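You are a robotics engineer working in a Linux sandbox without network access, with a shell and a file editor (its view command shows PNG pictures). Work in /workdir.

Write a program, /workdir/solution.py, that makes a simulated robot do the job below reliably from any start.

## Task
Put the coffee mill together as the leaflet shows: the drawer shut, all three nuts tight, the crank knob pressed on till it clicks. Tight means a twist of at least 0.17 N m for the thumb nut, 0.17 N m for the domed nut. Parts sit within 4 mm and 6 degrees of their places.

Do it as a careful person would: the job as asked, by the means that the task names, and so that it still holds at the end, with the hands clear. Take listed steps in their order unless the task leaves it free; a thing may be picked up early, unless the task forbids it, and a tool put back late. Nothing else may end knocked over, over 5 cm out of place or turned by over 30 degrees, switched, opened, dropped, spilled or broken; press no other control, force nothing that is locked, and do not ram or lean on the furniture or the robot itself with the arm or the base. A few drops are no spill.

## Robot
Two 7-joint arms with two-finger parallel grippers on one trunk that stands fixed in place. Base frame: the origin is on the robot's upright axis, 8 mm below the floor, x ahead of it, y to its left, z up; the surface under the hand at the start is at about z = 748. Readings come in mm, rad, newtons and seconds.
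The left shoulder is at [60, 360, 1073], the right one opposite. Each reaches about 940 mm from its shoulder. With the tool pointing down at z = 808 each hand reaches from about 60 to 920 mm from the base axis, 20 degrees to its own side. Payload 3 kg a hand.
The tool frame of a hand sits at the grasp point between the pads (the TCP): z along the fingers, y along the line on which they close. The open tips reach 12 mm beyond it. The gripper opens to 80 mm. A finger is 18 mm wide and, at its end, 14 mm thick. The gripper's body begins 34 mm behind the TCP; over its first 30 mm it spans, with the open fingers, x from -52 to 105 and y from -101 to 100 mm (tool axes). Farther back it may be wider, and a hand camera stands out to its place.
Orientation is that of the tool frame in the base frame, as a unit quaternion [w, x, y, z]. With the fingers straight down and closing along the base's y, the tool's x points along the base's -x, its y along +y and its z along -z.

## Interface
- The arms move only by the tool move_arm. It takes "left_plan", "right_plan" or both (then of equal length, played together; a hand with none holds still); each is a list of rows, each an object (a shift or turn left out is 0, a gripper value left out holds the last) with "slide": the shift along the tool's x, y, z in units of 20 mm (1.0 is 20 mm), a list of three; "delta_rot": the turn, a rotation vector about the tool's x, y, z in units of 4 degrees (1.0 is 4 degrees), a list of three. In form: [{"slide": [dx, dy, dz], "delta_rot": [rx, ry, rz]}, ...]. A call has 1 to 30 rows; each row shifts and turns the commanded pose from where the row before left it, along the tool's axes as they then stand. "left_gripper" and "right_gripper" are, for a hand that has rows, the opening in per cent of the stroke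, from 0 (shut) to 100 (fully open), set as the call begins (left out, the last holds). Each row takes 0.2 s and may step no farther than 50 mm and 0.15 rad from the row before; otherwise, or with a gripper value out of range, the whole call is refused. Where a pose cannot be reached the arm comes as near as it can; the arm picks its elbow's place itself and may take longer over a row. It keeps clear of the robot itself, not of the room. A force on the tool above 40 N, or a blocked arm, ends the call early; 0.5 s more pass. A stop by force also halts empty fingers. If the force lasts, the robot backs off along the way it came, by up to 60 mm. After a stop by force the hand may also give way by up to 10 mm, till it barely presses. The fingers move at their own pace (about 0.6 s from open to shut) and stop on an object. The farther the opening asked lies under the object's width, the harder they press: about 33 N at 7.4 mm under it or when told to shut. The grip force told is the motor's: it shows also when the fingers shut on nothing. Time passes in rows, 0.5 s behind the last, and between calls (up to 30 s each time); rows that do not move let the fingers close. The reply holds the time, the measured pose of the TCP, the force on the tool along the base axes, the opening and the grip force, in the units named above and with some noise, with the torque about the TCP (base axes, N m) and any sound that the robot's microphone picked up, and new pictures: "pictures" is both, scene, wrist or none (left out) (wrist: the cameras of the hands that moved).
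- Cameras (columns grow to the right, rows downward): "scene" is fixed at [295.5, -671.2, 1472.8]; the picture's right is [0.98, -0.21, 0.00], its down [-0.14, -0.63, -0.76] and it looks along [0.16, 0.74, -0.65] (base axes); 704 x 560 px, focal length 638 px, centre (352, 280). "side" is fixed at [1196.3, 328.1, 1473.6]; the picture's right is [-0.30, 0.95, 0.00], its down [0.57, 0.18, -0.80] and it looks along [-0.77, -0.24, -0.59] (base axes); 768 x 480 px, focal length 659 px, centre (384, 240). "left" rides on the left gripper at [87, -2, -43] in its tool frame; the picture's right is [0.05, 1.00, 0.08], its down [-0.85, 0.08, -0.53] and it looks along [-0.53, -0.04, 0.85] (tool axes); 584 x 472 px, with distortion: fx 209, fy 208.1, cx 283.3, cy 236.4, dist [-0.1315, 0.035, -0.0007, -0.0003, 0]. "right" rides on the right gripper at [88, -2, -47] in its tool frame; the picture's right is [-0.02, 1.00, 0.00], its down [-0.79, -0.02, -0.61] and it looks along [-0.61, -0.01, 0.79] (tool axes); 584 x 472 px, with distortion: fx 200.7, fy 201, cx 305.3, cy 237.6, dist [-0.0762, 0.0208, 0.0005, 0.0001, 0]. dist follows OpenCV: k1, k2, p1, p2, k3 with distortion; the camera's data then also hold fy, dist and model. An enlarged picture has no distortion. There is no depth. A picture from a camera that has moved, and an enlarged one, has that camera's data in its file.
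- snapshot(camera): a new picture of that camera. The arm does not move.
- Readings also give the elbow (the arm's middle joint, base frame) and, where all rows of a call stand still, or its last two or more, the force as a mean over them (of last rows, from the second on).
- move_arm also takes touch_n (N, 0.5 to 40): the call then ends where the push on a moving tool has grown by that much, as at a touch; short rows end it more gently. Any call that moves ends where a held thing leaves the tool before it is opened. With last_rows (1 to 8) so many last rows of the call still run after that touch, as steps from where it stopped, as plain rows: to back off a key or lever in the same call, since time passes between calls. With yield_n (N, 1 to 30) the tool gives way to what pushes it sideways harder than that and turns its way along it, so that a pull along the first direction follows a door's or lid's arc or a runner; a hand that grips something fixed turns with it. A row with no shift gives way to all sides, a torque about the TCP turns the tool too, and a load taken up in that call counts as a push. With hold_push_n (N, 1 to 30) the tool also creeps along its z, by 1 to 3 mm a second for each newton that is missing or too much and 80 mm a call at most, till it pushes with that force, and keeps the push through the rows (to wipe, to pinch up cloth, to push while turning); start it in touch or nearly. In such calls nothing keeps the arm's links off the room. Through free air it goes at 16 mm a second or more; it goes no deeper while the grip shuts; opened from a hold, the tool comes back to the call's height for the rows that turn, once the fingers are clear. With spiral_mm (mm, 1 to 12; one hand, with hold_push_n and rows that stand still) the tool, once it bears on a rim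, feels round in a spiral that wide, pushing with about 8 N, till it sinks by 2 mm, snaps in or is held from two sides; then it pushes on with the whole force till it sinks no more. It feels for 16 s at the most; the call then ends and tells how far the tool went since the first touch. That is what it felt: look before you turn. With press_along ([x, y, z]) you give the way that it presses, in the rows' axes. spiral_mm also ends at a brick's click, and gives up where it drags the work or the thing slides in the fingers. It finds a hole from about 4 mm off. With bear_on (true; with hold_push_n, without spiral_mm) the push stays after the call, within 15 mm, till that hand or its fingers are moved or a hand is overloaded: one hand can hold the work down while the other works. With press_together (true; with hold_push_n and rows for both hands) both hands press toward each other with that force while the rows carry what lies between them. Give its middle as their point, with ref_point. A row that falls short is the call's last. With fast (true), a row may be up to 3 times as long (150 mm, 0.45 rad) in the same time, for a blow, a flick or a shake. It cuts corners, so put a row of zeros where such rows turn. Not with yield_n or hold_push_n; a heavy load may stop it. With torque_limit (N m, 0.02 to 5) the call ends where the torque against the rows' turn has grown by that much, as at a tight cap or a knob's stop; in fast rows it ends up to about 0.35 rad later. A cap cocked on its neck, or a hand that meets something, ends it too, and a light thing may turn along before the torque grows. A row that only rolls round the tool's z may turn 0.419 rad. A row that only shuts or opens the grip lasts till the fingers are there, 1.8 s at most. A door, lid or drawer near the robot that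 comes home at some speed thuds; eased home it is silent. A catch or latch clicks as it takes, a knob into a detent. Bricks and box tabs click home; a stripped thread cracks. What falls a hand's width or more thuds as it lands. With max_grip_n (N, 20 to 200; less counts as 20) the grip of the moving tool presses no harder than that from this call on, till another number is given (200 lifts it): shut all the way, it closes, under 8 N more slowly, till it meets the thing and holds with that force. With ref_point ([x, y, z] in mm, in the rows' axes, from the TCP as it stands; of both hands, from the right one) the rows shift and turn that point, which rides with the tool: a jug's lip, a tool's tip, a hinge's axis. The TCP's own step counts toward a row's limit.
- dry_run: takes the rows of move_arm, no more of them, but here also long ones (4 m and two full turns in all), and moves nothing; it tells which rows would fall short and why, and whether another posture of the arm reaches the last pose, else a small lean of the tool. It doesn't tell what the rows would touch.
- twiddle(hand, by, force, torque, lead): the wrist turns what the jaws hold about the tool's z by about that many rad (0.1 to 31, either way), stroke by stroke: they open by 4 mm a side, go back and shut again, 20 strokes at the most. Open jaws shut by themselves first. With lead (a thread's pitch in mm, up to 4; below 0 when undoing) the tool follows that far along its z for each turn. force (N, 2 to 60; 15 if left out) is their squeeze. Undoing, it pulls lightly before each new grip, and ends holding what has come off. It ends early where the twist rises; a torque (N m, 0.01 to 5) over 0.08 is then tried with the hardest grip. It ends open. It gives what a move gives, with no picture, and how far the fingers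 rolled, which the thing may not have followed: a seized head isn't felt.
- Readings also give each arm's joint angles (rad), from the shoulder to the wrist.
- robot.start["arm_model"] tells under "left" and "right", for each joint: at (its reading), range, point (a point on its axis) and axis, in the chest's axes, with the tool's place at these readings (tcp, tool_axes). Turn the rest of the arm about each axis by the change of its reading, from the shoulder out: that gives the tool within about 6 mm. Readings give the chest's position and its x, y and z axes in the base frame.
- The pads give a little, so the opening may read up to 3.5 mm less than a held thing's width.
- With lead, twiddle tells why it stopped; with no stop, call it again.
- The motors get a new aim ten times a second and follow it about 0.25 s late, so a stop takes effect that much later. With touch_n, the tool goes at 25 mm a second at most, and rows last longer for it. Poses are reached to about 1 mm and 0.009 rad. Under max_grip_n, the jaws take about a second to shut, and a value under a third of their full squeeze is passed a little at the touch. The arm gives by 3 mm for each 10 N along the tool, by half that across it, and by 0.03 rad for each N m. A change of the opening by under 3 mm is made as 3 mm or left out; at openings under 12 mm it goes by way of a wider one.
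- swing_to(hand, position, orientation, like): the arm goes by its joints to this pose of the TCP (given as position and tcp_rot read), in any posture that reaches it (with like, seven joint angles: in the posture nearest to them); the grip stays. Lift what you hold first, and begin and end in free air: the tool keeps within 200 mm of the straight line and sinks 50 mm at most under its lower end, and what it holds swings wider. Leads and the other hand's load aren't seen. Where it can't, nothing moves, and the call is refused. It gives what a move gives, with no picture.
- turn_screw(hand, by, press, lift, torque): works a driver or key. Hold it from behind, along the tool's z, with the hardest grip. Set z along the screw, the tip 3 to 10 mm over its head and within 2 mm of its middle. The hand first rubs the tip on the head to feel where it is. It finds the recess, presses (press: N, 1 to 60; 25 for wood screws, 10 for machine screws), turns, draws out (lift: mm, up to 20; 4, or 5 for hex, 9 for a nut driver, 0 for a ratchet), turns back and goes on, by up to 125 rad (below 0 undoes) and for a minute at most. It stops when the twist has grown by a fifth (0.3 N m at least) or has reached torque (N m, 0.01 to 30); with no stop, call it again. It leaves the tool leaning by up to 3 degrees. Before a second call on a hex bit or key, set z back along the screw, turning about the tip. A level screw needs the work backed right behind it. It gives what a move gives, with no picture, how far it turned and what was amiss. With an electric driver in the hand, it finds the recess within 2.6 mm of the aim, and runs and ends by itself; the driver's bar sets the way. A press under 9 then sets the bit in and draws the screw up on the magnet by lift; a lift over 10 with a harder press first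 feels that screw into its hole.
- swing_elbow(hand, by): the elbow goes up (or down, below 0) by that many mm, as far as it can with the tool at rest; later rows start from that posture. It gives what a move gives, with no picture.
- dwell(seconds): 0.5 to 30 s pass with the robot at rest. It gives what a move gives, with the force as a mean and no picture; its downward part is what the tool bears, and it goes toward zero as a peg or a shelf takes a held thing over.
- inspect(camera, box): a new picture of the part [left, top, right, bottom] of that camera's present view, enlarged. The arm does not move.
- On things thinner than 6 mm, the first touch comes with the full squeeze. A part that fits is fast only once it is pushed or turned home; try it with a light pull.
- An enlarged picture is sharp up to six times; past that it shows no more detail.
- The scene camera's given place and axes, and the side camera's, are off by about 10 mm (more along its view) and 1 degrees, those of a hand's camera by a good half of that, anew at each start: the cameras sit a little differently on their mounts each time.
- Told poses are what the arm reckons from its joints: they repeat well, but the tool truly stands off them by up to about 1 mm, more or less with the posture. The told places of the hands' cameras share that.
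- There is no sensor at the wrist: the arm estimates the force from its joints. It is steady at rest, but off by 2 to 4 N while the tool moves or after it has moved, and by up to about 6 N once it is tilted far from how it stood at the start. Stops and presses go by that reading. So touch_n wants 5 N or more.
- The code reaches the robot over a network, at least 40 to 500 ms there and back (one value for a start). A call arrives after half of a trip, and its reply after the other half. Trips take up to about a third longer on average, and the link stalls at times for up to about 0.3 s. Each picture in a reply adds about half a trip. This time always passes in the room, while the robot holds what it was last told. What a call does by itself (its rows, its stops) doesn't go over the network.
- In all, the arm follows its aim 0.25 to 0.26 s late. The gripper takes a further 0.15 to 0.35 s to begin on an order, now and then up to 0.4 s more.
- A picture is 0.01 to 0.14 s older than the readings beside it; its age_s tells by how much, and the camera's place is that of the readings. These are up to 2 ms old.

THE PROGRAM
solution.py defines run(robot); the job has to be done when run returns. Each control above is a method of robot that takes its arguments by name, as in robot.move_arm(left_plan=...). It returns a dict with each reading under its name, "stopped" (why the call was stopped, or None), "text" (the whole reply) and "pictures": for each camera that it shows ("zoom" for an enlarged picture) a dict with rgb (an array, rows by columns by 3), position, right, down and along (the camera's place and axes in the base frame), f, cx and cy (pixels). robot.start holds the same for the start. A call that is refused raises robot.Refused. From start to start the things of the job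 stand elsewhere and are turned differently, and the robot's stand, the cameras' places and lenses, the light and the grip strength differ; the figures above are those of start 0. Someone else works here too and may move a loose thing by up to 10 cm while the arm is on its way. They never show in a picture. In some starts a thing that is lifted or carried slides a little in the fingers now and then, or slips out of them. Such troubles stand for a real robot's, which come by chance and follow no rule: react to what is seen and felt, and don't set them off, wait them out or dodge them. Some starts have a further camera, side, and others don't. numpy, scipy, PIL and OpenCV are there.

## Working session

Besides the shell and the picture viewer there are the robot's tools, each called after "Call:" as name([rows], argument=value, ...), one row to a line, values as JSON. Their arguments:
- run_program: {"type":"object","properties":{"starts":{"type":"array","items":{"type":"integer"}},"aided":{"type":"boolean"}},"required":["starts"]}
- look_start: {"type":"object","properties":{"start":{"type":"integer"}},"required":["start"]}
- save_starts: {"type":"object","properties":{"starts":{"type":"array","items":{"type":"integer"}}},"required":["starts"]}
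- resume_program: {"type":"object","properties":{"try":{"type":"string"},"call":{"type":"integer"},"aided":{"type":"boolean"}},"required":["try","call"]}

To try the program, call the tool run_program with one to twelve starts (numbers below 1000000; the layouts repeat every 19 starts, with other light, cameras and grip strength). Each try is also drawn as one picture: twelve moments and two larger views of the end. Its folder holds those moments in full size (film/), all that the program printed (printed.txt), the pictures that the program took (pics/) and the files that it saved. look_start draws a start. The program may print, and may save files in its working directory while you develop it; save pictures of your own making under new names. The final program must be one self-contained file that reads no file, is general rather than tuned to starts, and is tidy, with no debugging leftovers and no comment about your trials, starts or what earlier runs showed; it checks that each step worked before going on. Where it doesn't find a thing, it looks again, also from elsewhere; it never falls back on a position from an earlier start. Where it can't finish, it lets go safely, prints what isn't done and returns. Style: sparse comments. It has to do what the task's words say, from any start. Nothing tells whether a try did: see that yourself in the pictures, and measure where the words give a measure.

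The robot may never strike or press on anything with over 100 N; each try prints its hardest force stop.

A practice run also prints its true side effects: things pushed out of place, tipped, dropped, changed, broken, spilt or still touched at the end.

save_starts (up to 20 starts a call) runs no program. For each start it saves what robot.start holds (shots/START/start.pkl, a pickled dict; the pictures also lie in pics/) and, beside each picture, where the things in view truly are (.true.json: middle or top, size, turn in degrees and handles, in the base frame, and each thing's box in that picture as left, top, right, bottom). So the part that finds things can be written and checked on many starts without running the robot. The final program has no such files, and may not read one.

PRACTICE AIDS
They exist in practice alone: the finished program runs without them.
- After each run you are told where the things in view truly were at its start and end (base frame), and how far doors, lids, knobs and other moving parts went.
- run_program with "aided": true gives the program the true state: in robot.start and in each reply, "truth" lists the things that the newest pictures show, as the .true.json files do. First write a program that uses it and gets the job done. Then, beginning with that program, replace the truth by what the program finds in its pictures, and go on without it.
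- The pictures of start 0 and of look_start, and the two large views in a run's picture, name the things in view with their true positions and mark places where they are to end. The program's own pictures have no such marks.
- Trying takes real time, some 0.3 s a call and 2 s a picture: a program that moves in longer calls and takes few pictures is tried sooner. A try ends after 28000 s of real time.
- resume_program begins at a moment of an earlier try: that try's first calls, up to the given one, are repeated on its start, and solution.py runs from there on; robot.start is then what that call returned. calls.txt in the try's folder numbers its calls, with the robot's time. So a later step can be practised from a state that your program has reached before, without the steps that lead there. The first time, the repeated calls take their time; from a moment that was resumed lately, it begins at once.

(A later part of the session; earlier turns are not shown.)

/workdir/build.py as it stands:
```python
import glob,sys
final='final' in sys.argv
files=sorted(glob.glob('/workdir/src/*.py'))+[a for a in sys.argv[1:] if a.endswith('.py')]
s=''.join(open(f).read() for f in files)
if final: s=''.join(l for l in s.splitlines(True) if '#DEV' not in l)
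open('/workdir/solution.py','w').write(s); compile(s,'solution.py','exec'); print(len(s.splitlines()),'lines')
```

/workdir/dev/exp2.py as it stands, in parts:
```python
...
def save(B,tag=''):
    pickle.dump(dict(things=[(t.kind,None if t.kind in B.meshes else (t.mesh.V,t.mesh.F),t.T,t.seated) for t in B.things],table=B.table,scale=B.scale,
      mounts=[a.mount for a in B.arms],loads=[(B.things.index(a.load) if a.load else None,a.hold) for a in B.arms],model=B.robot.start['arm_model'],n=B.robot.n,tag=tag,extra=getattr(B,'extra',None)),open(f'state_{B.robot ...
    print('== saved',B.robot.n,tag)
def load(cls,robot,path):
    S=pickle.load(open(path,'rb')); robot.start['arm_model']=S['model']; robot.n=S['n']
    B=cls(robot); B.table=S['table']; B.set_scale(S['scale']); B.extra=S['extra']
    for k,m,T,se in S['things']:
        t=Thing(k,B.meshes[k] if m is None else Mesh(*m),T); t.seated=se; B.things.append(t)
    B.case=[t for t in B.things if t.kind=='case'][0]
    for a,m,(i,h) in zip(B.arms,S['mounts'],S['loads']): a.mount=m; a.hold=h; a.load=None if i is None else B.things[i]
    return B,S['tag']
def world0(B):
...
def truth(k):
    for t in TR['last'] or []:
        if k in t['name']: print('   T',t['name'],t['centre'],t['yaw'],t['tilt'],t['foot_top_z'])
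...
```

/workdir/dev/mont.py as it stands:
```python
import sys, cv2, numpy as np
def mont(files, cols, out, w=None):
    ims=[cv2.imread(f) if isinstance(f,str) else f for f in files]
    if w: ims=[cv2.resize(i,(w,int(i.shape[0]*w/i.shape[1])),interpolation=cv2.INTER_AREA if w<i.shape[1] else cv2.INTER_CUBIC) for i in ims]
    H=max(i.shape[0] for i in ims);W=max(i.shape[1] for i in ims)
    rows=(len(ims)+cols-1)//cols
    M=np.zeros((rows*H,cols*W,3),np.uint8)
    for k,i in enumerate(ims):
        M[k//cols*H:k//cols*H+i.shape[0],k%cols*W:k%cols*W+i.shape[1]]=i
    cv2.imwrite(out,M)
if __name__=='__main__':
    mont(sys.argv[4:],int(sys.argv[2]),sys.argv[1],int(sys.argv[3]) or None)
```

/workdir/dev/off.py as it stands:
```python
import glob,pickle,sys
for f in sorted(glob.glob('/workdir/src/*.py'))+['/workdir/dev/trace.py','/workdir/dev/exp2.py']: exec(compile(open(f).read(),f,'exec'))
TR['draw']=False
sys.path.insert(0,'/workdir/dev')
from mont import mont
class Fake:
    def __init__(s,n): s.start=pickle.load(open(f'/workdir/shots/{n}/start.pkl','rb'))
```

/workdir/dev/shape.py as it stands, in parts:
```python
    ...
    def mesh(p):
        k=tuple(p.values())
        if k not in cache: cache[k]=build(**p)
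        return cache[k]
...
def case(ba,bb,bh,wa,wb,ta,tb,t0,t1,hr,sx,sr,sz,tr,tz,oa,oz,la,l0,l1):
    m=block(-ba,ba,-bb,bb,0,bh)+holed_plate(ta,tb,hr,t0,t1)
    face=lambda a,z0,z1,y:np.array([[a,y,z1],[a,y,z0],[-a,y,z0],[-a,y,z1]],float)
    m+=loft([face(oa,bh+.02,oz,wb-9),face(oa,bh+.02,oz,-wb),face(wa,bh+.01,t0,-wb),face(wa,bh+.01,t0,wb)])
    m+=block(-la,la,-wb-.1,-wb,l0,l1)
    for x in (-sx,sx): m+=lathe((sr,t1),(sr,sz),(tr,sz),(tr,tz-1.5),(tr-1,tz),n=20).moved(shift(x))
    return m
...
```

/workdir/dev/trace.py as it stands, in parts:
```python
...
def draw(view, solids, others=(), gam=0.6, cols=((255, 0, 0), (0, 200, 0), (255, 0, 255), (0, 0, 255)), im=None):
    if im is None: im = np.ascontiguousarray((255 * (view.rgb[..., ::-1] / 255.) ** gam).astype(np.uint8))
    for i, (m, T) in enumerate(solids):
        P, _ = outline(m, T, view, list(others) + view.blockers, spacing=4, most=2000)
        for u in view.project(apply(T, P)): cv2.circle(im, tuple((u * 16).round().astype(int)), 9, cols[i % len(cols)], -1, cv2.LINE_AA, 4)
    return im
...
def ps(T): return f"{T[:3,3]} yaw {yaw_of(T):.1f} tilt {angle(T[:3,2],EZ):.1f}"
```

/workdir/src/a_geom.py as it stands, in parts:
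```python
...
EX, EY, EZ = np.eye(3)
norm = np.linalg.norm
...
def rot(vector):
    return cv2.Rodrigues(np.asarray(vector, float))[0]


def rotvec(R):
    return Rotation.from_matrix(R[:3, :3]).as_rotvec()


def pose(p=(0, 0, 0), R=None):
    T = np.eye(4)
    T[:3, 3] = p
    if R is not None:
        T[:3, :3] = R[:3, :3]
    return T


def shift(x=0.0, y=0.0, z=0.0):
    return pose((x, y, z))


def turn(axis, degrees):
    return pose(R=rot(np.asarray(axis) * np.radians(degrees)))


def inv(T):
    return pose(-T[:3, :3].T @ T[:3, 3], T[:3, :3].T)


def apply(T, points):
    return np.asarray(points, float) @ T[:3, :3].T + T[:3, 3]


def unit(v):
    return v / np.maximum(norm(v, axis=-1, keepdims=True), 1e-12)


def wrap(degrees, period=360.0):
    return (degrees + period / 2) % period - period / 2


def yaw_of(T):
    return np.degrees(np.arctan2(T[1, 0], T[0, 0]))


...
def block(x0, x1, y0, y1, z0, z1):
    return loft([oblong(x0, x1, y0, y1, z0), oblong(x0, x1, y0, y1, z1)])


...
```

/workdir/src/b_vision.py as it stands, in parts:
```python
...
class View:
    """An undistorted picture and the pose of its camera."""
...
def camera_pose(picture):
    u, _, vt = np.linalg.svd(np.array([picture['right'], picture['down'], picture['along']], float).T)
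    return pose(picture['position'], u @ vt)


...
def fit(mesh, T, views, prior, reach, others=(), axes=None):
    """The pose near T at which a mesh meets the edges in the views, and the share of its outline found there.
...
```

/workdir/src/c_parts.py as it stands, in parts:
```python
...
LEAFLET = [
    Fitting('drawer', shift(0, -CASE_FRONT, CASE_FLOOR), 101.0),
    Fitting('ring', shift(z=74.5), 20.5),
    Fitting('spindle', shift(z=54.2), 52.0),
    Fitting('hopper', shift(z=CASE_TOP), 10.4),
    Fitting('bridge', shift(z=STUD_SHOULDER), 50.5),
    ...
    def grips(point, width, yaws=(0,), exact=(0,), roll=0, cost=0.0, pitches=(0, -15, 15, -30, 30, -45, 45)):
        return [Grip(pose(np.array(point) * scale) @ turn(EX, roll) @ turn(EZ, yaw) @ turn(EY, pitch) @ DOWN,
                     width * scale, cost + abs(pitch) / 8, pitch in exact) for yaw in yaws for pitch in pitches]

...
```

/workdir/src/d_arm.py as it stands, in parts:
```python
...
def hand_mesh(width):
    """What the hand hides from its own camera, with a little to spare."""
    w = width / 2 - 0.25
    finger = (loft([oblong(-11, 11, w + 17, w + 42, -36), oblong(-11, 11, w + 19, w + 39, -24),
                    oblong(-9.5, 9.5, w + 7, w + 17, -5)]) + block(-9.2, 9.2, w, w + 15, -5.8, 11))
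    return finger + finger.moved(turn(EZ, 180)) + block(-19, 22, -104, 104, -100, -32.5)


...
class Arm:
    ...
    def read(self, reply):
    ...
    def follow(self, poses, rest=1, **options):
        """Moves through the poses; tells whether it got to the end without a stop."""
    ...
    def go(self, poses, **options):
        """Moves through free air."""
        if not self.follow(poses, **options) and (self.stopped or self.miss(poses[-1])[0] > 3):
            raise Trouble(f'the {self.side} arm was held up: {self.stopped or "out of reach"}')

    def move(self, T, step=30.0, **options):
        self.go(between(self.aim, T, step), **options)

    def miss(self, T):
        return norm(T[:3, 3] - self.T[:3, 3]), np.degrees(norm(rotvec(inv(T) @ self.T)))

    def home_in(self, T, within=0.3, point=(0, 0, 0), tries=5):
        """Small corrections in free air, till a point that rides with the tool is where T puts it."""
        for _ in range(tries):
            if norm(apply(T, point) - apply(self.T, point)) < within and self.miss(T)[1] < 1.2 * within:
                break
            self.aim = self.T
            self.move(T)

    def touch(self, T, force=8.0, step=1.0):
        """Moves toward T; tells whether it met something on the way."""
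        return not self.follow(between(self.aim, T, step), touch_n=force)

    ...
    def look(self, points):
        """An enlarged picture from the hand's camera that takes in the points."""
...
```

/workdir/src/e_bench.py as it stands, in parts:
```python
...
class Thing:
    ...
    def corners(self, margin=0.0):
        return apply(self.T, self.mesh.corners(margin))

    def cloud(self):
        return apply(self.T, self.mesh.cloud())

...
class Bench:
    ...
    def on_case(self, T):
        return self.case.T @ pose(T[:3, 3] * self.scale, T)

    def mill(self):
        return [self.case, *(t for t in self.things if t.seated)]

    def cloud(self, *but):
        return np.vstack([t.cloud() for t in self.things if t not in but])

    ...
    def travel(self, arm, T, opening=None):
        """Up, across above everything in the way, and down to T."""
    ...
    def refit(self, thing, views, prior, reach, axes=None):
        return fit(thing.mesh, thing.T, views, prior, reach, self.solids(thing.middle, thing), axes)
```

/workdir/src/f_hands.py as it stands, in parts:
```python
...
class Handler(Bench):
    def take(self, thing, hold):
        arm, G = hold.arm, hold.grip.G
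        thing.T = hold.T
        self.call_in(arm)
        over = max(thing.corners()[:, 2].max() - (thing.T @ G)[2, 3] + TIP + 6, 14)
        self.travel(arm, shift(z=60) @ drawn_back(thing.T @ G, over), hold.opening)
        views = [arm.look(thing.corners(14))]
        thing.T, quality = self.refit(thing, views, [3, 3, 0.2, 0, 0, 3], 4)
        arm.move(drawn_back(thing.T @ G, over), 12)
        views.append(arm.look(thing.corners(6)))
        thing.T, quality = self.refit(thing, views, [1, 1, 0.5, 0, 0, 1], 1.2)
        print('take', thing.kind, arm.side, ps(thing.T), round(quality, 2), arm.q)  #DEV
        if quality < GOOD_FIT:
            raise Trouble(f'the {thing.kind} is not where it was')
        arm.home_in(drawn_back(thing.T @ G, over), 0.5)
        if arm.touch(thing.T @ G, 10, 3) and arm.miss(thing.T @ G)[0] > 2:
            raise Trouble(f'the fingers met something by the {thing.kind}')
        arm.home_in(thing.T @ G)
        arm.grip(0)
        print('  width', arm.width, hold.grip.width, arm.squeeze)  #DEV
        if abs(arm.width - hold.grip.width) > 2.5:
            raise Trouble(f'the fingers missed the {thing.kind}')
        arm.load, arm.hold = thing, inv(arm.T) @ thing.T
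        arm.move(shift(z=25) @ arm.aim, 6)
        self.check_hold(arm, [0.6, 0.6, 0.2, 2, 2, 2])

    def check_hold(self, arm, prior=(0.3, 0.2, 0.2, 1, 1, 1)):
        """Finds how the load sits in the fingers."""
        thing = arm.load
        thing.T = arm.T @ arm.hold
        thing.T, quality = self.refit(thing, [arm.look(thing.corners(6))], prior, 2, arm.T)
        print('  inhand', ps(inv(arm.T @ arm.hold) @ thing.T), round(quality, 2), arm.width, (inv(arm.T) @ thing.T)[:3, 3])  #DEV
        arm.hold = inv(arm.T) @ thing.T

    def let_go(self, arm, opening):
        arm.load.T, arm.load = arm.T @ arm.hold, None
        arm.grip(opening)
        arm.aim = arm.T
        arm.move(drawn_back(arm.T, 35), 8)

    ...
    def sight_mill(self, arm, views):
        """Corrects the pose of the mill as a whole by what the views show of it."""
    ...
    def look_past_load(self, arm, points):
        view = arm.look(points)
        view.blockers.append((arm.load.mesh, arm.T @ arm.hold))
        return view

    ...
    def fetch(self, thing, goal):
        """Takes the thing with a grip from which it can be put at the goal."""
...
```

Call:
resume_program(try="010_start0", call=188)

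```text
start 0: the program ran to its end; ended at 742 s after 280 calls; force stops 0; side effects: wj mill bridge is still touched; picture: runs/016_start0/film.png
truly, at the start (base frame, mm): mill case middle [518.0, 129.0, 829.0], turned -87.0 degrees; grounds drawer middle [349.0, 480.0, 771.0], turned 56.0 degrees; burr ring middle [494.0, 494.0, 764.0], turned -21.0 degrees; burr spindle middle [474.0, 357.0, 818.0], turned 75.0 degrees; bean hopper middle [331.0, 234.0, 771.0], turned -78.0 degrees; bridge bar middle [586.0, -109.0, 765.0], turned -116.0 degrees; half lid middle [371.0, -138.0, 760.0], turned -104.0 degrees; half lid middle [730.0, -178.0, 760.0], turned -74.0 degrees; spacer sleeve middle [336.0, -11.0, 754.0], turned 142.0 degrees; setting ring middle [647.0, 134.0, 752.0], turned -1.0 degrees; crank arm middle [301.0, 41.0, 760.0], turned -98.0 degrees; thumb nut middle [667.0, 73.0, 754.0], turned 68.0 degrees; thumb nut middle [616.0, -193.0, 754.0], turned 39.0 degrees; domed nut middle [665.0, -218.0, 757.0], turned 74.0 degrees; crank knob middle [476.0, -273.0, 762.0], turned -137.0 degrees; parts rest middle [563.0, -98.0, 754.0], turned -116.0 degrees
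truly, at the end (base frame, mm): mill case middle [520.0, 129.0, 829.0], turned -87.0 degrees; grounds drawer middle [499.0, 128.0, 783.0], turned -87.0 degrees; burr ring middle [520.0, 129.0, 838.0], turned -48.0 degrees; burr spindle middle [520.0, 129.0, 872.0], turned 3.0 degrees; bean hopper middle [519.0, 129.0, 867.0], turned -105.0 degrees; bridge bar middle [508.0, 125.0, 982.0], turned -88.0 degrees; half lid middle [371.0, -138.0, 760.0], turned -104.0 degrees; half lid middle [730.0, -178.0, 760.0], turned -74.0 degrees; spacer sleeve middle [336.0, -11.0, 754.0], turned 142.0 degrees; setting ring middle [647.0, 134.0, 752.0], turned -1.0 degrees; crank arm middle [301.0, 41.0, 760.0], turned -98.0 degrees; thumb nut middle [667.0, 73.0, 754.0], turned 68.0 degrees; thumb nut middle [616.0, -193.0, 754.0], turned 39.0 degrees; domed nut middle [665.0, -218.0, 757.0], turned 74.0 degrees; crank knob middle [476.0, -273.0, 762.0], turned -137.0 degrees; spindle holder middle [489.0, 286.0, 759.0], turned -61.0 degrees
2, 0.68, 0.25, 0.27, 0.18] after 4 down [ 0.2  0.2 -3.4] 0.11
   [0.86, 0.26, 0.28, 0.28, 0.28, 0.28, 0.38] after 4 down [ 0.   0.1 -4.7] 0.77
   [0.55, 0.49, 0.5, 0.45, 0.5, 0.4, 1.12] after 4 down [-0.2  0.3 -4.2] 0.3
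   [0.37, 0.23, 0.23, 0.99, 0.68, 0.15] after 4 down [ 0.2  0.1 -3.7] 0.32
   [0.14] after 4 down [-0.1 -0.2 -3.8] 0.26
   [0.37, 0.31, 0.5, 0.55, 0.53, 0.81, 0.59] after 4 down [ 0.2  0.4 -4.3] 0.75
   [0.27, 0.97, 1.05, 0.47, 0.48, 0.35, 0.77] after 4 down [ 0.5  0.  -4.2] 0.29
up
   [0.88, 0.25, 0.36, 0.72, 0.37, 0.99, 0.25] after 4 down [ 0.4  0.2 -4.7] 0.18
   [0.59, 1.05, 0.31, 0.31, 0.4, 0.63, 0.27] after 4 down [-0.1  0.2 -4.4] 0.23
   [0.55, 0.72, 0.43, 0.33, 0.69, 0.34, 0.3] after 4 down [ 0.1  0.2 -4.4] 0.58
   [0.32, 0.42, 0.49, 0.18] after 4 down [ 0.1  0.1 -4.4] 0.13
   [0.68, 0.77, 0.28, 0.75, 0.46, 0.76, 0.28] after 4 down [ 0.2  0.1 -4.2] 0.46
   [0.56, 1.12, 0.56, 0.67, 0.56, 0.57, 0.45] after 4 down [ 0.1  0.2 -4.4] 0.55
   [0.37, 0.41, 0.06] after 4 down [-0.1 -0.8 -4.1] 0.82
up.7
   [0.71, 0.39, 0.37, 0.35, 0.27, 0.12] after 4 down [-0.1  0.2 -4.3] 0.34
   [0.27, 0.41, 0.28, 0.2] after 4 down [ 0.1  0.2 -3.8] 0.05
   [0.71, 0.21] after 4 down [ 0.1 -0.7 -4.4] 0.91
   [0.33, 0.46, 0.23, 0.43, 0.4, 0.3, 0.3] after 4 down [ 0.  -0.9 -4.1] 0.6
   [0.46, 0.53, 0.22, 0.34, 0.5, 0.78, 0.78] after 4 down [ 0.3  0.1 -5. ] 0.26
   [0.42, 0.81, 0.74, 0.68, 0.23, 0.14] after 4 down [ 0.2 -0.2 -4.1] 0.16
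   [0.53, 0.53, 0.86, 0.96, 0.39, 0.41, 0.18] after 4 down [ 0.  -0.1 -4.4] 0.26
side
   [1.38, 0.25, 0.54, 0.72, 0.25, 0.35, 0.46] after 4 down [ 0.2  0.7 -4.3] 0.66
   [0.48, 1.12, 0.41, 0.55, 0.87, 0.58, 0.3] after 4 down [ 0.   0.3 -4.4] 0.49
   [0.94, 0.89, 0.33, 0.31, 0.38, 0.5, 0.45] after 4 down [ 0.1 -1.  -4.4] 0.43
   [0.02] after 4 down [ 0.1  0.2 -3.9] 0.23
   [0.24, 0.77, 0.93, 0.67, 0.5, 0.19] after 4 down [-0.1  0.2 -4.4] 0.28
   [0.24, 0.23, 0.28, 0.06] after 4 down [ 0.1  0.5 -4.3] 0.53
   [0.81, 0.54, 0.62, 0.37, 0.29, 0.26, 0.1] after 4 down [ 0.1  0.  -4. ] 0.18
circle
   [0.5, 1.03, 0.61, 0.52, 0.81, 0.7, 0.84] after 4 down [-0.1  0.4 -4.4] 0.18
   [1.11, 0.53, 0.23, 0.15] after 4 down [-0.3 -0.3 -4.5] 0.36
   [0.34, 0.42, 0.52, 0.09] after 4 down [ 0.3  0.2 -4.5] 0.3
   [0.2] after 4 down [-0.1 -0.3 -3.7] 0.13
   [0.89, 0.7, 0.6, 0.18] after 4 down [ 0.  -0.6 -4.1] 0.65
   [0.78, 0.48, 0.34, 0.5, 0.62, 0.65, 0.36] after 4 down [-0.1  0.2 -3.6] 0.52
   [0.27, 0.54, 0.35, 0.05] after 4 down [-0.1 -0.4 -4.2] 0.44
```

```bash
cd /workdir && cut -c1-200 $(ls -d runs/0* | tail -1)/printed.txt | head -14
```

```text
   > 312.0 left 1.17 times; it has an f, cx and cy of its own
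   > 312.0 right 1.17 times; it has an f, cx and cy of its own
plain
   [0.82, 0.68, 0.25, 0.27, 0.18] after 4 down [ 0.2  0.2 -3.4] 0.11
   [0.86, 0.26, 0.28, 0.28, 0.28, 0.28, 0.38] after 4 down [ 0.   0.1 -4.7] 0.77
   [0.55, 0.49, 0.5, 0.45, 0.5, 0.4, 1.12] after 4 down [-0.2  0.3 -4.2] 0.3
   [0.37, 0.23, 0.23, 0.99, 0.68, 0.15] after 4 down [ 0.2  0.1 -3.7] 0.32
   [0.14] after 4 down [-0.1 -0.2 -3.8] 0.26
   [0.37, 0.31, 0.5, 0.55, 0.53, 0.81, 0.59] after 4 down [ 0.2  0.4 -4.3] 0.75
   [0.27, 0.97, 1.05, 0.47, 0.48, 0.35, 0.77] after 4 down [ 0.5  0.  -4.2] 0.29
up
   [0.88, 0.25, 0.36, 0.72, 0.37, 0.99, 0.25] after 4 down [ 0.4  0.2 -4.7] 0.18
   [0.59, 1.05, 0.31, 0.31, 0.4, 0.63, 0.27] after 4 down [-0.1  0.2 -4.4] 0.23
   [0.55, 0.72, 0.43, 0.33, 0.69, 0.34, 0.3] after 4 down [ 0.1  0.2 -4.4] 0.58
```

```bash
cd /workdir && python3 - <<'E'
p='src/d_arm.py'; s=open(p).read()
a=s.index("    def home_in"); b=s.index("    def touch")
s=s[:a]+'''    def home_in(self, T, within=0.35, point=(0, 0, 0), tries=4):
        """Small corrections in free air, till a point that rides with the tool is where T puts it."""
        for k in range(tries):
            error = apply(T, point) - apply(self.T, point)
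            if norm(error * [1, 1, 0.5]) < within and self.miss(T)[1] < 0.6:
                break
            self.aim = pose(error * (0.3 if k else 0.0)) @ self.T
            self.move(T)

'''+s[b:]
open(p,'w').write(s)
p='src/f_hands.py'; s=open(p).read()
s=s.replace("[0.6, 0.6, 0.2, 2, 2, 2]","[0.6, 0.6, 0.2, 0.2, 1, 0.3]").replace("(0.3, 0.2, 0.2, 1, 1, 1)","(0.3, 0.2, 0.2, 0.1, 0.5, 0.2)")
s+='''
    def insert(self, arm, path, depth, slack=1.5):
        """Lowers the load along path(way still to go), feeling round where it meets an edge; tells what is left."""
        way = unit((path(1.0) - path(0.0))[:3, 3])
        offset = np.zeros(3)

        def tool(d):
            return pose(offset) @ path(d) @ inv(arm.hold)

        def left():
            return (arm.T @ arm.hold - path(0.0))[:3, 3] @ way

        arm.move(tool(depth + 2), 3)
        arm.home_in(tool(depth + 2), point=arm.hold[:3, 3])
        for _ in range(6):
            arm.follow([tool(d) for d in np.arange(left() - 1, -3.5, -1.0)], touch_n=7)
            edge = left()
            print('  down to', round(edge, 2), ps(inv(path(edge)) @ arm.T @ arm.hold), arm.force)  #DEV
            if edge < slack:
                break
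            for k in range(16):
                offset = 0.3 * max(k - 2, 0) ** 0.5 * rot(way * 2.4 * k) @ path(0.0)[:3, 0]
                arm.go([pose(way * (edge + 1.3 - left())) @ arm.T, tool(edge + 1.3)])
                arm.home_in(tool(edge + 1.3), point=arm.hold[:3, 3], tries=2)
                arm.move(tool(edge - 2.6), 1.0)
                print('    peck', k, round(edge - left(), 2), ps(inv(path(left())) @ arm.T @ arm.hold), arm.force)  #DEV
                if left() < edge - 1.2:
                    break
            else:
                break
        return left()
'''
open(p,'w').write(s)
E
python3 build.py dev/trace.py dev/exp2.py
cat > dev/common.py <<'E'
if RES: B,tag=load(Handler,robot,'/workdir/runs/'+RES+'.pkl'); i0=tag+1
else: B=Handler(robot); world0(B); i0=0
B.ground=np.array([[290,-300],[290,520],[750,520],[750,-300.]])
NAME={'ring':'burr ring','spindle':'burr spindle','crank':'crank arm'}
def get(k,seated=True): return [t for t in B.things if t.kind==k and t.seated==seated][0]
def snap(A,P,name='hover'):
    v=A.look(P); S=([(A.load.mesh,A.T@A.hold)] if A.load else [])+[m.solid for m in B.mill()]
    cv2.imwrite(f'{name}_{robot.n}.jpg',draw(v,S,S)[::-1,::-1])
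def mate(F,stop=0,go=True):
    t=get(F.kind,False); seat=F.seat; depth=F.depth
    h=B.fetch(t,B.on_case(seat)); A=h.arm; S=inv(B.on_case(seat))@h.T
    host={'bridge':'spindle','sleeve':'spindle','setting ring':'spindle','crank':'spindle','domed nut':'spindle','knob':'crank'}.get(F.kind)
    H=host and get(host)
    def path(d):
        d+=stop
        T=B.on_case(shift(z=d)@seat)@S
        if host=='spindle' and (F.kind!='bridge' or d>20.3):
            T[:2,3]=apply(H.T,[0,0,T[2,3]-H.T[2,3]])[:2]
            if F.kind in('setting ring','crank'): T=T@turn(EZ,wrap(yaw_of(H.T)-yaw_of(T),90))
        if host=='crank': T[:2,3]=apply(H.T,[85.9,0,24])[:2]
        return T
    up=lambda d: path(d-stop)@inv(A.hold)
    B.travel(A,shift(z=50)@up(depth+10)@shift(y=30*(F.kind in('bridge','crank'))))
    pts=lambda: (lambda P:P[P[:,2]>B.table+90][::20])(np.vstack([m.cloud() for m in B.mill()]))
    near=lambda: apply(path(-stop),block(-18,18,-18,18,-5,depth+5).V)
    V=[B.look_past_load(A,pts())]; B.sight_mill(A,V); W=[B.look_past_load(A,near())]
    A.move(up(depth+6)@shift(y=22*(F.kind in('bridge','crank'))),10); W.append(B.look_past_load(A,near())); B.sight_mill(A,V+W)
    if H:
        T2,q=B.refit(H,W,[0,0,.2,.5,.5,3] if host=='spindle' else [.5,.5,.2,0,0,3],2); print('  host',ps(inv(B.case.T)@T2),apply(inv(B.case.T)@T2,[0,0,140]),round(q,2)); H.T=T2
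    B.check_hold(A)
    if go: print('mate',F.kind,B.insert(A,path,depth-stop)+stop,A.force)
    else: A.move(up(depth+2),3); A.home_in(up(depth+2))
    snap(A,near())
    return t,h,A,path(-stop)
def done(t,h,A,goal):
    B.let_go(A,h.opening); t.T=goal
    V=[A.look(t.corners(20))]; A.move(shift(z=60)@A.aim); V.append(A.look(t.corners(20)))
    T2,q=B.refit(t,V,[1,1,3,2,2,5],3); print(' seated',ps(inv(goal)@T2),round(q,2)); truth(NAME.get(t.kind,t.kind)); t.seated=True
E
cat > dev/steps.py <<'E'
RES='010_start0/state_162'; exec(open('/workdir/dev/common.py').read())
r=mate(LEAFLET[4]); done(*r); save(B,4)
t,h,A,goal=mate(LEAFLET[5],stop=10); save(B,4)
for i in range(2):
    r=robot.twiddle(hand=A.side,by=6.3,lead=1.0,torque=.25); A.read(r); print(ps(inv(goal)@A.T@A.hold),A.width,A.force); snap(A,apply(goal,t.mesh.corners(15)),'tw'); truth('thumb')
E
```

```text
1027 lines
```

Call:
resume_program(try="010_start0", call=162, aided=true)

```text
start 0: the program ran to its end; ended at 476 s after 109 calls; force stops 0; side effects: the hand isn't clear of wj mill nut; picture: runs/017_start0/film.png
truly, at the start (base frame, mm): mill case middle [518.0, 129.0, 829.0], turned -87.0 degrees; grounds drawer middle [349.0, 480.0, 771.0], turned 56.0 degrees; burr ring middle [494.0, 494.0, 764.0], turned -21.0 degrees; burr spindle middle [474.0, 357.0, 818.0], turned 75.0 degrees; bean hopper middle [331.0, 234.0, 771.0], turned -78.0 degrees; bridge bar middle [586.0, -109.0, 765.0], turned -116.0 degrees; half lid middle [371.0, -138.0, 760.0], turned -104.0 degrees; half lid middle [730.0, -178.0, 760.0], turned -74.0 degrees; spacer sleeve middle [336.0, -11.0, 754.0], turned 142.0 degrees; setting ring middle [647.0, 134.0, 752.0], turned -1.0 degrees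; crank arm middle [301.0, 41.0, 760.0], turned -98.0 degrees; thumb nut middle [667.0, 73.0, 754.0], turned 68.0 degrees; thumb nut middle [616.0, -193.0, 754.0], turned 39.0 degrees; domed nut middle [665.0, -218.0, 757.0], turned 74.0 degrees; crank knob middle [476.0, -273.0, 762.0], turned -137.0 degrees; parts rest middle [563.0, -98.0, 754.0], turned -116.0 degrees
truly, at the end (base frame, mm): mill case middle [520.0, 129.0, 829.0], turned -87.0 degrees; grounds drawer middle [499.0, 128.0, 783.0], turned -87.0 degrees; burr ring middle [520.0, 128.0, 838.0], turned -48.0 degrees; burr spindle middle [532.0, 125.0, 873.0], turned 2.0 degrees; bean hopper middle [520.0, 128.0, 867.0], turned -105.0 degrees; bridge bar middle [520.0, 129.0, 895.0], turned -88.0 degrees; half lid middle [371.0, -138.0, 760.0], turned -104.0 degrees; half lid middle [730.0, -178.0, 760.0], turned -74.0 degrees; spacer sleeve middle [336.0, -11.0, 754.0], turned 142.0 degrees; setting ring middle [647.0, 134.0, 752.0], turned -1.0 degrees; crank arm middle [301.0, 41.0, 760.0], turned -98.0 degrees; thumb nut middle [667.0, 73.0, 754.0], turned 68.0 degrees; thumb nut middle [523.0, 70.0, 910.0], turned 22.0 degrees; domed nut middle [665.0, -218.0, 757.0], turned 74.0 degrees; crank knob middle [476.0, -273.0, 762.0], turned -137.0 degrees; parts rest middle [563.0, -98.0, 754.0], turned -116.0 degrees
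    0.   53.82] yaw -0.8 tilt 0.1 [  0.05   0.24 193.82] 0.69
  inhand [ 0.34 -0.24  0.02] yaw 0.0 tilt 1.1 0.6 20.3 [26.97  0.57 13.75]
  down to 21.98 [ 1.29 -0.47 -0.  ] yaw 0.2 tilt 0.3 [-0.9  0.6  0.6]
    peck 0 -0.13 [ 0.77 -0.74 -0.  ] yaw 0.2 tilt 0.7 [-2.2  0.7  1.5]
    peck 1 -0.25 [ 0.52 -0.18 -0.  ] yaw -0.2 tilt 0.6 [-1.5  1.   2.6]
    peck 2 -0.19 [ 0.81 -0.19 -0.  ] yaw -0.1 tilt 0.9 [-1.3  0.   2.8]
    peck 3 -0.2 [ 0.33  0.32 -0.  ] yaw 0.1 tilt 0.3 [-0.8  1.1  2.6]
    peck 4 -0.36 [-0.2 -0.6 -0. ] yaw 0.2 tilt 0.2 [-0.9  0.8  2.5]
    peck 5 0.04 [ 1.22 -0.14 -0.  ] yaw 0.1 tilt 0.3 [0.  0.4 2.5]
    peck 6 -0.11 [ 0.45  0.   -0.  ] yaw 0.1 tilt 0.4 [-1.5  0.9  2.7]
    peck 7 -0.35 [ 0.34 -0.92 -0.  ] yaw 0.1 tilt 0.4 [-2.4  1.2  2. ]
    peck 8 -0.35 [ 1.09  0.14 -0.  ] yaw 0.1 tilt 0.4 [-1.6  1.7  3.1]
    peck 9 -0.23 [-0.18  0.44 -0.  ] yaw 0.1 tilt 0.7 [-1.1  1.7  2.1]
    peck 10 -0.09 [ 1.09 -0.54 -0.  ] yaw 0.1 tilt 0.6 [-2.6  0.1  2.2]
    peck 11 -0.32 [ 1.    1.13 -0.  ] yaw 0.1 tilt 0.1 [-1.   0.6  3.3]
    peck 12 -0.26 [-0.17 -0.   -0.  ] yaw 0.1 tilt 0.1 [-1.   0.8  2.3]
    peck 13 -0.42 [ 1.55 -0.   -0.  ] yaw 0.1 tilt 0.1 [-0.8  1.8  1.7]
    peck 14 -0.42 [-0.61  0.96 -0.  ] yaw 0.2 tilt 0.1 [-0.1  1.9  3.7]
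    peck 15 -0.49 [ 0.28 -1.89 -0.  ] yaw 0.2 tilt 0.7 [-1.   2.8  1.3]
mate bridge 22.471172569537664 [-1.   2.8  1.3]
 seated [-0.35  0.15  1.84] yaw -0.0 tilt 0.3 0.75
   T bridge bar [520.0, 129.0, 895.0] -87.0 0 [891.0, 899.0]
== saved 247 4
take thumb nut right [ 615.59 -192.35  747.8 ] yaw 104.5 tilt 0.0 0.61 [ 0.22  0.58  0.07  2.09 -0.09  0.47 -1.47]
  width 22.0 22.6 32.8
  inhand [0.48 0.47 0.1 ] yaw -0.0 tilt 0.5 0.63 22.0 [-0.27  0.12 14.89]
  mill [ 0.32 -0.61  0.92] yaw 0.5 tilt 0.0 0.62
  mill [ 0.21 -0.08 -0.05] yaw 0.2 tilt 0.0 0.61
  inhand [ 0.2  -0.02  0.16] yaw -0.0 tilt 0.0 0.63 22.0 [-0.47  0.11 14.74]
  down to -2.74 [ 0.14  0.02 -0.  ] yaw 0.0 tilt 0.3 [-2.9  1.7 -1.7]
mate thumb nut 7.2582289967547275 [-2.9  1.7 -1.7]
== saved 267 4
   > 447.1 right fingers rolled: 6.283 | strokes: 3
[-0.8  -0.01  6.66] yaw 179.9 tilt 1.4 34.8 [-1.1 -0.3 -0.9]
   T thumb nut [667.0, 73.0, 754.0] 68.0 0 [748.0, 761.0]
   T thumb nut [523.0, 70.0, 911.0] 22.0 0 [904.0, 917.0]
   > 475.6 right fingers rolled: 6.283 | strokes: 3
[-0.54 -0.2   5.16] yaw -179.7 tilt 1.4 34.8 [ 1.3  0.7 -1.4]
   T thumb nut [667.0, 73.0, 754.0] 68.0 0 [748.0, 761.0]
   T thumb nut [523.0, 70.0, 910.0] 22.0 0 [903.0, 916.0]
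```

```bash
cd /workdir && cut -c1-300 $(ls -d runs/0* | tail -1)/printed.txt | head -44
```

```text
   > 278.0 left 2.18 times; it has an f, cx and cy of its own
   > 278.0 right 2.18 times; it has an f, cx and cy of its own
take bridge right [ 585.8  -109.06  761.27] yaw 63.7 tilt 0.0 0.78 [ 0.47  0.61  0.    1.99  0.    0.54 -0.64]
  width 20.3 20.7 32.9
  inhand [ 0.38  0.42 -0.22] yaw 0.1 tilt 0.1 0.75 20.3 [27.31  0.82 13.77]
  mill [-0.28 -0.26 -0.15] yaw 0.3 tilt 0.0 0.68
  mill [-0.44  0.42 -0.97] yaw -0.2 tilt 0.0 0.64
  host [ 0.    0.   53.82] yaw -0.8 tilt 0.1 [  0.05   0.24 193.82] 0.69
  inhand [ 0.34 -0.24  0.02] yaw 0.0 tilt 1.1 0.6 20.3 [26.97  0.57 13.75]
  down to 21.98 [ 1.29 -0.47 -0.  ] yaw 0.2 tilt 0.3 [-0.9  0.6  0.6]
    peck 0 -0.13 [ 0.77 -0.74 -0.  ] yaw 0.2 tilt 0.7 [-2.2  0.7  1.5]
    peck 1 -0.25 [ 0.52 -0.18 -0.  ] yaw -0.2 tilt 0.6 [-1.5  1.   2.6]
    peck 2 -0.19 [ 0.81 -0.19 -0.  ] yaw -0.1 tilt 0.9 [-1.3  0.   2.8]
    peck 3 -0.2 [ 0.33  0.32 -0.  ] yaw 0.1 tilt 0.3 [-0.8  1.1  2.6]
    peck 4 -0.36 [-0.2 -0.6 -0. ] yaw 0.2 tilt 0.2 [-0.9  0.8  2.5]
    peck 5 0.04 [ 1.22 -0.14 -0.  ] yaw 0.1 tilt 0.3 [0.  0.4 2.5]
    peck 6 -0.11 [ 0.45  0.   -0.  ] yaw 0.1 tilt 0.4 [-1.5  0.9  2.7]
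    peck 7 -0.35 [ 0.34 -0.92 -0.  ] yaw 0.1 tilt 0.4 [-2.4  1.2  2. ]
    peck 8 -0.35 [ 1.09  0.14 -0.  ] yaw 0.1 tilt 0.4 [-1.6  1.7  3.1]
    peck 9 -0.23 [-0.18  0.44 -0.  ] yaw 0.1 tilt 0.7 [-1.1  1.7  2.1]
    peck 10 -0.09 [ 1.09 -0.54 -0.  ] yaw 0.1 tilt 0.6 [-2.6  0.1  2.2]
    peck 11 -0.32 [ 1.    1.13 -0.  ] yaw 0.1 tilt 0.1 [-1.   0.6  3.3]
    peck 12 -0.26 [-0.17 -0.   -0.  ] yaw 0.1 tilt 0.1 [-1.   0.8  2.3]
    peck 13 -0.42 [ 1.55 -0.   -0.  ] yaw 0.1 tilt 0.1 [-0.8  1.8  1.7]
    peck 14 -0.42 [-0.61  0.96 -0.  ] yaw 0.2 tilt 0.1 [-0.1  1.9  3.7]
    peck 15 -0.49 [ 0.28 -1.89 -0.  ] yaw 0.2 tilt 0.7 [-1.   2.8  1.3]
mate bridge 22.471172569537664 [-1.   2.8  1.3]
 seated [-0.35  0.15  1.84] yaw -0.0 tilt 0.3 0.75
   T bridge bar [520.0, 129.0, 895.0] -87.0 0 [891.0, 899.0]
== saved 247 4
take thumb nut right [ 615.59 -192.35  747.8 ] yaw 104.5 tilt 0.0 0.61 [ 0.22  0.58  0.07  2.09 -0.09  0.47 -1.47]
  width 22.0 22.6 32.8
  inhand [0.48 0.47 0.1 ] yaw -0.0 tilt 0.5 0.63 22.0 [-0.27  0.12 14.89]
  mill [ 0.32 -0.61  0.92] yaw 0.5 tilt 0.0 0.62
  mill [ 0.21 -0.08 -0.05] yaw 0.2 tilt 0.0 0.61
  inhand [ 0.2  -0.02  0.16] yaw -0.0 tilt 0.0 0.63 22.0 [-0.47  0.11 14.74]
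  down to -2.74 [ 0.14  0.02 -0.  ] yaw 0.0 tilt 0.3 [-2.9  1.7 -1.7]
mate thumb nut 7.2582289967547275 [-2.9  1.7 -1.7]
== saved 267 4
   > 447.1 right fingers rolled: 6.283 | strokes: 3
[-0.8  -0.01  6.66] yaw 179.9 tilt 1.4 34.8 [-1.1 -0.3 -0.9]
   T thumb nut [667.0, 73.0, 754.0] 68.0 0 [748.0, 761.0]
   T thumb nut [523.0, 70.0, 911.0] 22.0 0 [904.0, 917.0]
   > 475.6 right fingers rolled: 6.283 | strokes: 3
```

```bash
cd /workdir && R=runs/017_start0; ls $R | tr '\n' ' '; python3 dev/mont.py v/a.png 3 584 $R/fit/008.jpg $R/fit/009.jpg $R/fit/010.jpg $R/hover* $R/fit/012.jpg $R/tw* $R/fit/011.jpg
```

```text
calls.txt film film.png fit hover_242.jpg hover_267.jpg pics printed.txt solution.py state_247.pkl state_267.pkl tw_269.jpg tw_271.jpg 
```

View /workdir/v/a.png

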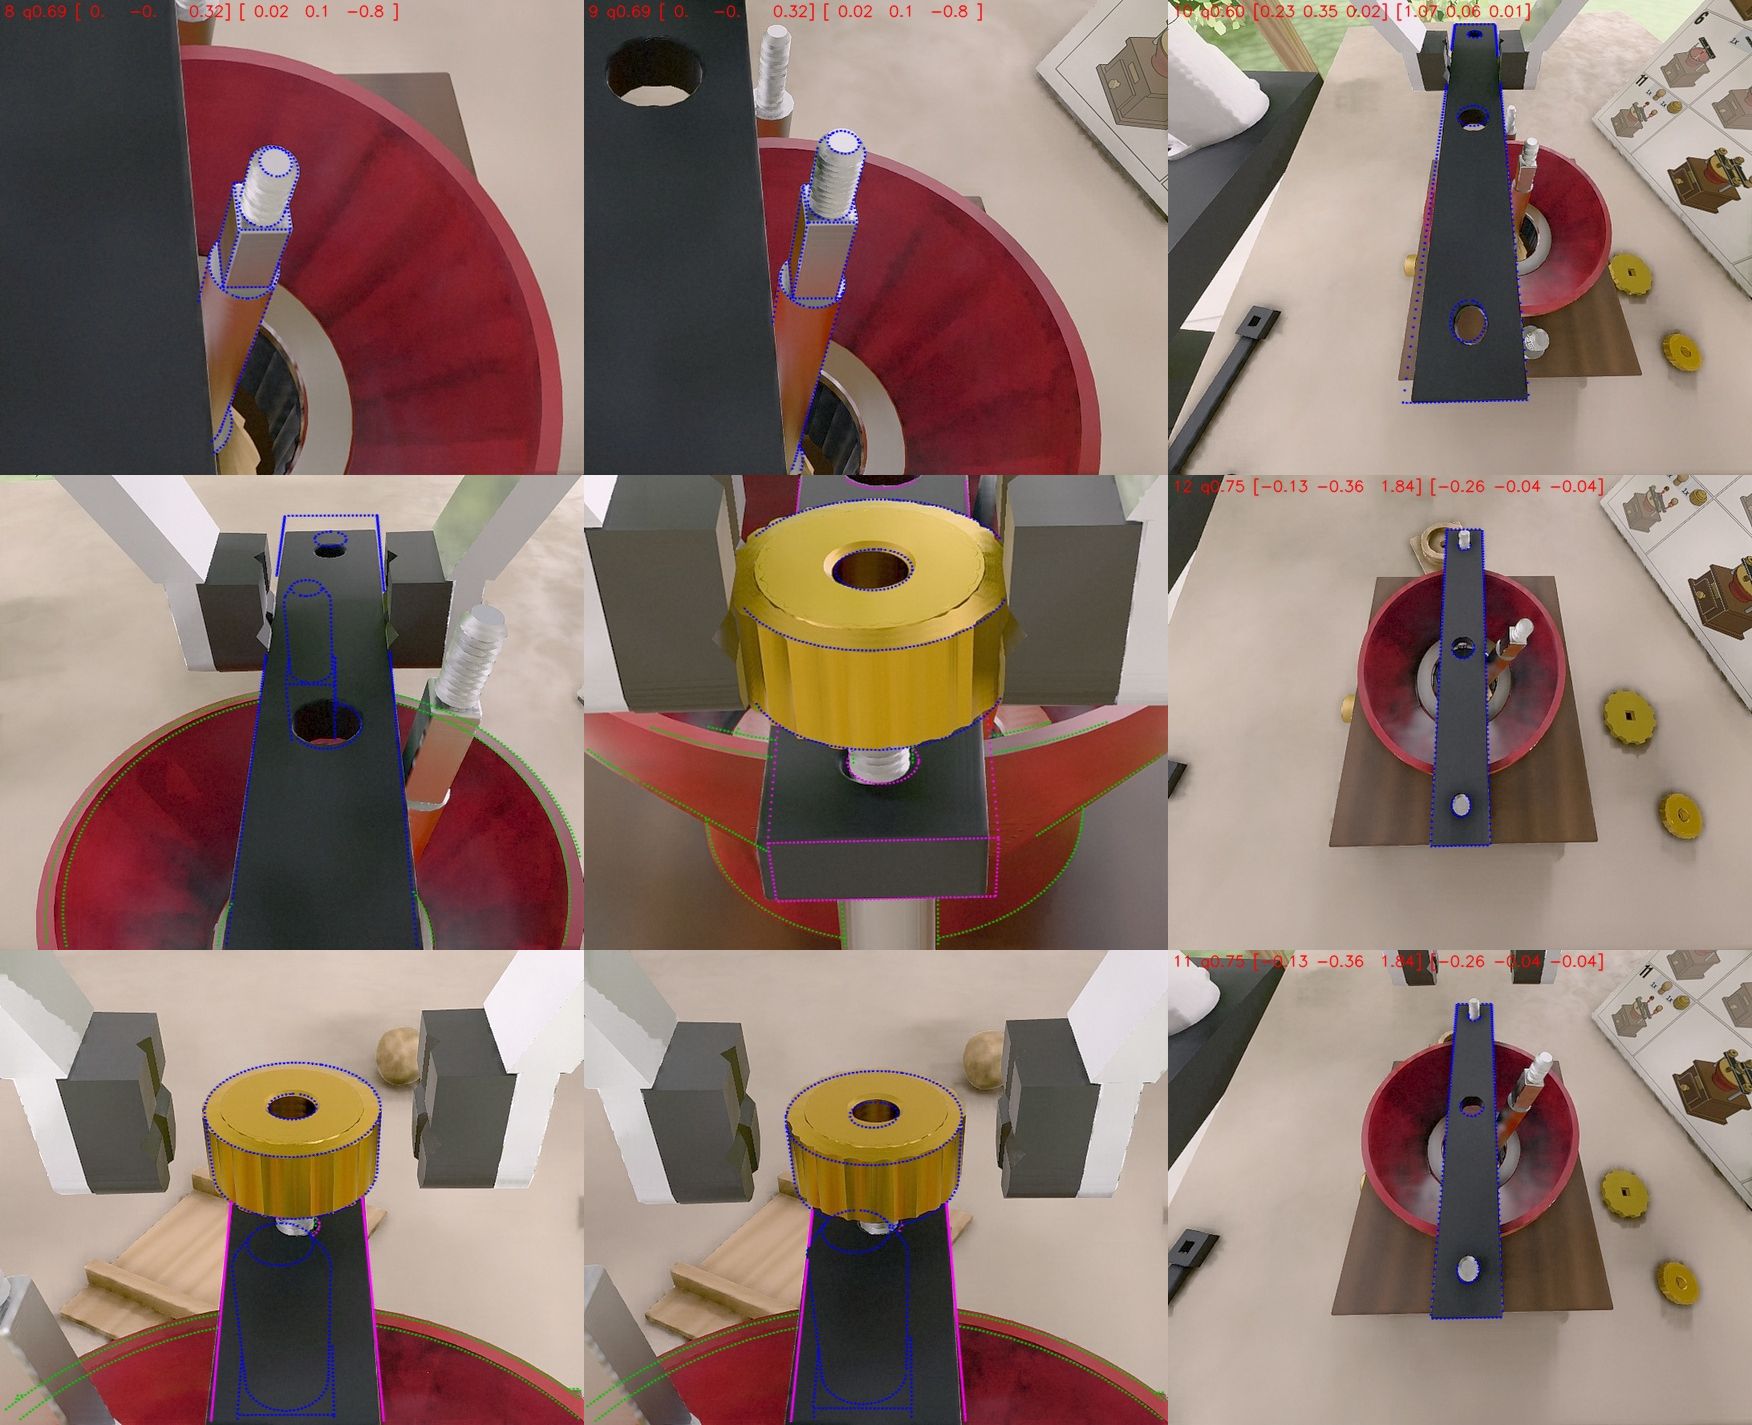

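```bash
cd /workdir && R=runs/017_start0; ls $R/pics | tr '\n' ' ' | cut -c1-900; echo; cat $R/pics/$(ls $R/pics | grep json | grep -v true | sed -n 5p) | cut -c1-600; sed -n 163,186p $R/calls.txt | tr '\n' ';'
```

```text
195_zoom.json 195_zoom.png 196_left.json 196_left.png 197_right.json 197_right.png 199_zoom.json 199_zoom.png 201_zoom.json 201_zoom.png 210_zoom.json 210_zoom.png 212_zoom.json 212_zoom.png 213_zoom.json 213_zoom.png 215_zoom.json 215_zoom.png 216_zoom.json 216_zoom.png 281_zoom.json 281_zoom.png 284_zoom.json 284_zoom.png 287_zoom.json 287_zoom.png 289_zoom.json 289_zoom.png 291_zoom.json 291_zoom.png 296_zoom.json 296_zoom.png 298_zoom.json 298_zoom.png 299_zoom.json 299_zoom.png 301_zoom.json 301_zoom.png 302_zoom.json 302_zoom.png 308_zoom.json 308_zoom.png 311_zoom.json 311_zoom.png 314_zoom.json 314_zoom.png 

{"position": [560.8, -162.8, 835.5], "right": [-0.8873, 0.461, 0.0058], "down": [0.3674, 0.6994, 0.6132], "along": [0.2787, 0.5462, -0.7899], "f": 274.3, "cx": 278.1, "cy": 321.7, "age_s": 0.031}
163 278.4 s snapshot;164 278.7 s snapshot;165 283.0 s move_arm;166 283.2 s inspect;167 285.4 s move_arm;168 285.6 s inspect;169 287.8 s move_arm;170 288.9 s move_arm;171 290.1 s move_arm;172 291.4 s move_arm;173 292.7 s move_arm;174 294.3 s move_arm;175 296.2 s move_arm;176 296.4 s inspect;177 300.6 s move_arm;178 300.9 s inspect;179 301.3 s inspect;180 303.6 s move_arm;181 303.8 s inspect;182 304.4 s inspect;183 307.1 s move_arm;184 308.3 s move_arm;185 309.5 s move_arm;186 310.6 s move_arm;
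```

```bash
cd /workdir && cat >> dev/off.py <<'E'
import json
def pic(f):
    d=json.load(open(f.rsplit('.',1)[0]+'.json')); d['rgb']=cv2.imread(f.rsplit('.',1)[0]+'.png')[...,::-1].copy(); return d
E
cat > dev/t2.py <<'E'
from off import *
B=Handler(Fake(0)); world0(B); A=B.arms[1]; ims=[]
for n in (210,216,281):
    p=pic(f'/workdir/runs/017_start0/pics/{n}_zoom.png'); T=camera_pose(p)@inv(A.bracket); v=View(p,A.mount,[(hand_mesh(20.3),T)])
    H=inv(B.grips['bridge'][0].G)
    for reach in (2,4,8):
        T2,q=fit(B.meshes['bridge'],T@H,[v],[3,.3,3,.2,8,.3],reach,axes=T); X=inv(T)@T2; print(n,reach,apply(X,[27,0,0]),np.degrees(rotvec(X@inv(H))),round(q,2))
    ims.append(draw(v,[(B.meshes['bridge'],T2)])[::-1,::-1])
mont(ims,3,'/workdir/v/a.png')
E
cd dev; python3 t2.py
```

```text
210 2 [ 0.55  0.47 14.12] [0.03 0.38 0.21] 0.75
210 4 [ 0.55  0.47 14.12] [0.03 0.39 0.21] 0.75
210 8 [ 0.55  0.47 14.11] [0.03 0.39 0.21] 0.75
216 2 [ 0.32  0.45 14.68] [ 0.02 -2.57  0.09] 0.76
216 4 [ 0.32  0.45 14.68] [ 0.02 -2.58  0.09] 0.76
216 8 [ 0.32  0.45 14.66] [ 0.02 -2.58  0.08] 0.76
281 2 [ 0.24  0.49 14.48] [ 0.04  2.27 -0.01] 0.76
281 4 [ 0.24  0.49 14.48] [ 0.04  2.27 -0.01] 0.76
281 8 [ 0.24  0.49 14.48] [ 0.04  2.27 -0.01] 0.76
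```

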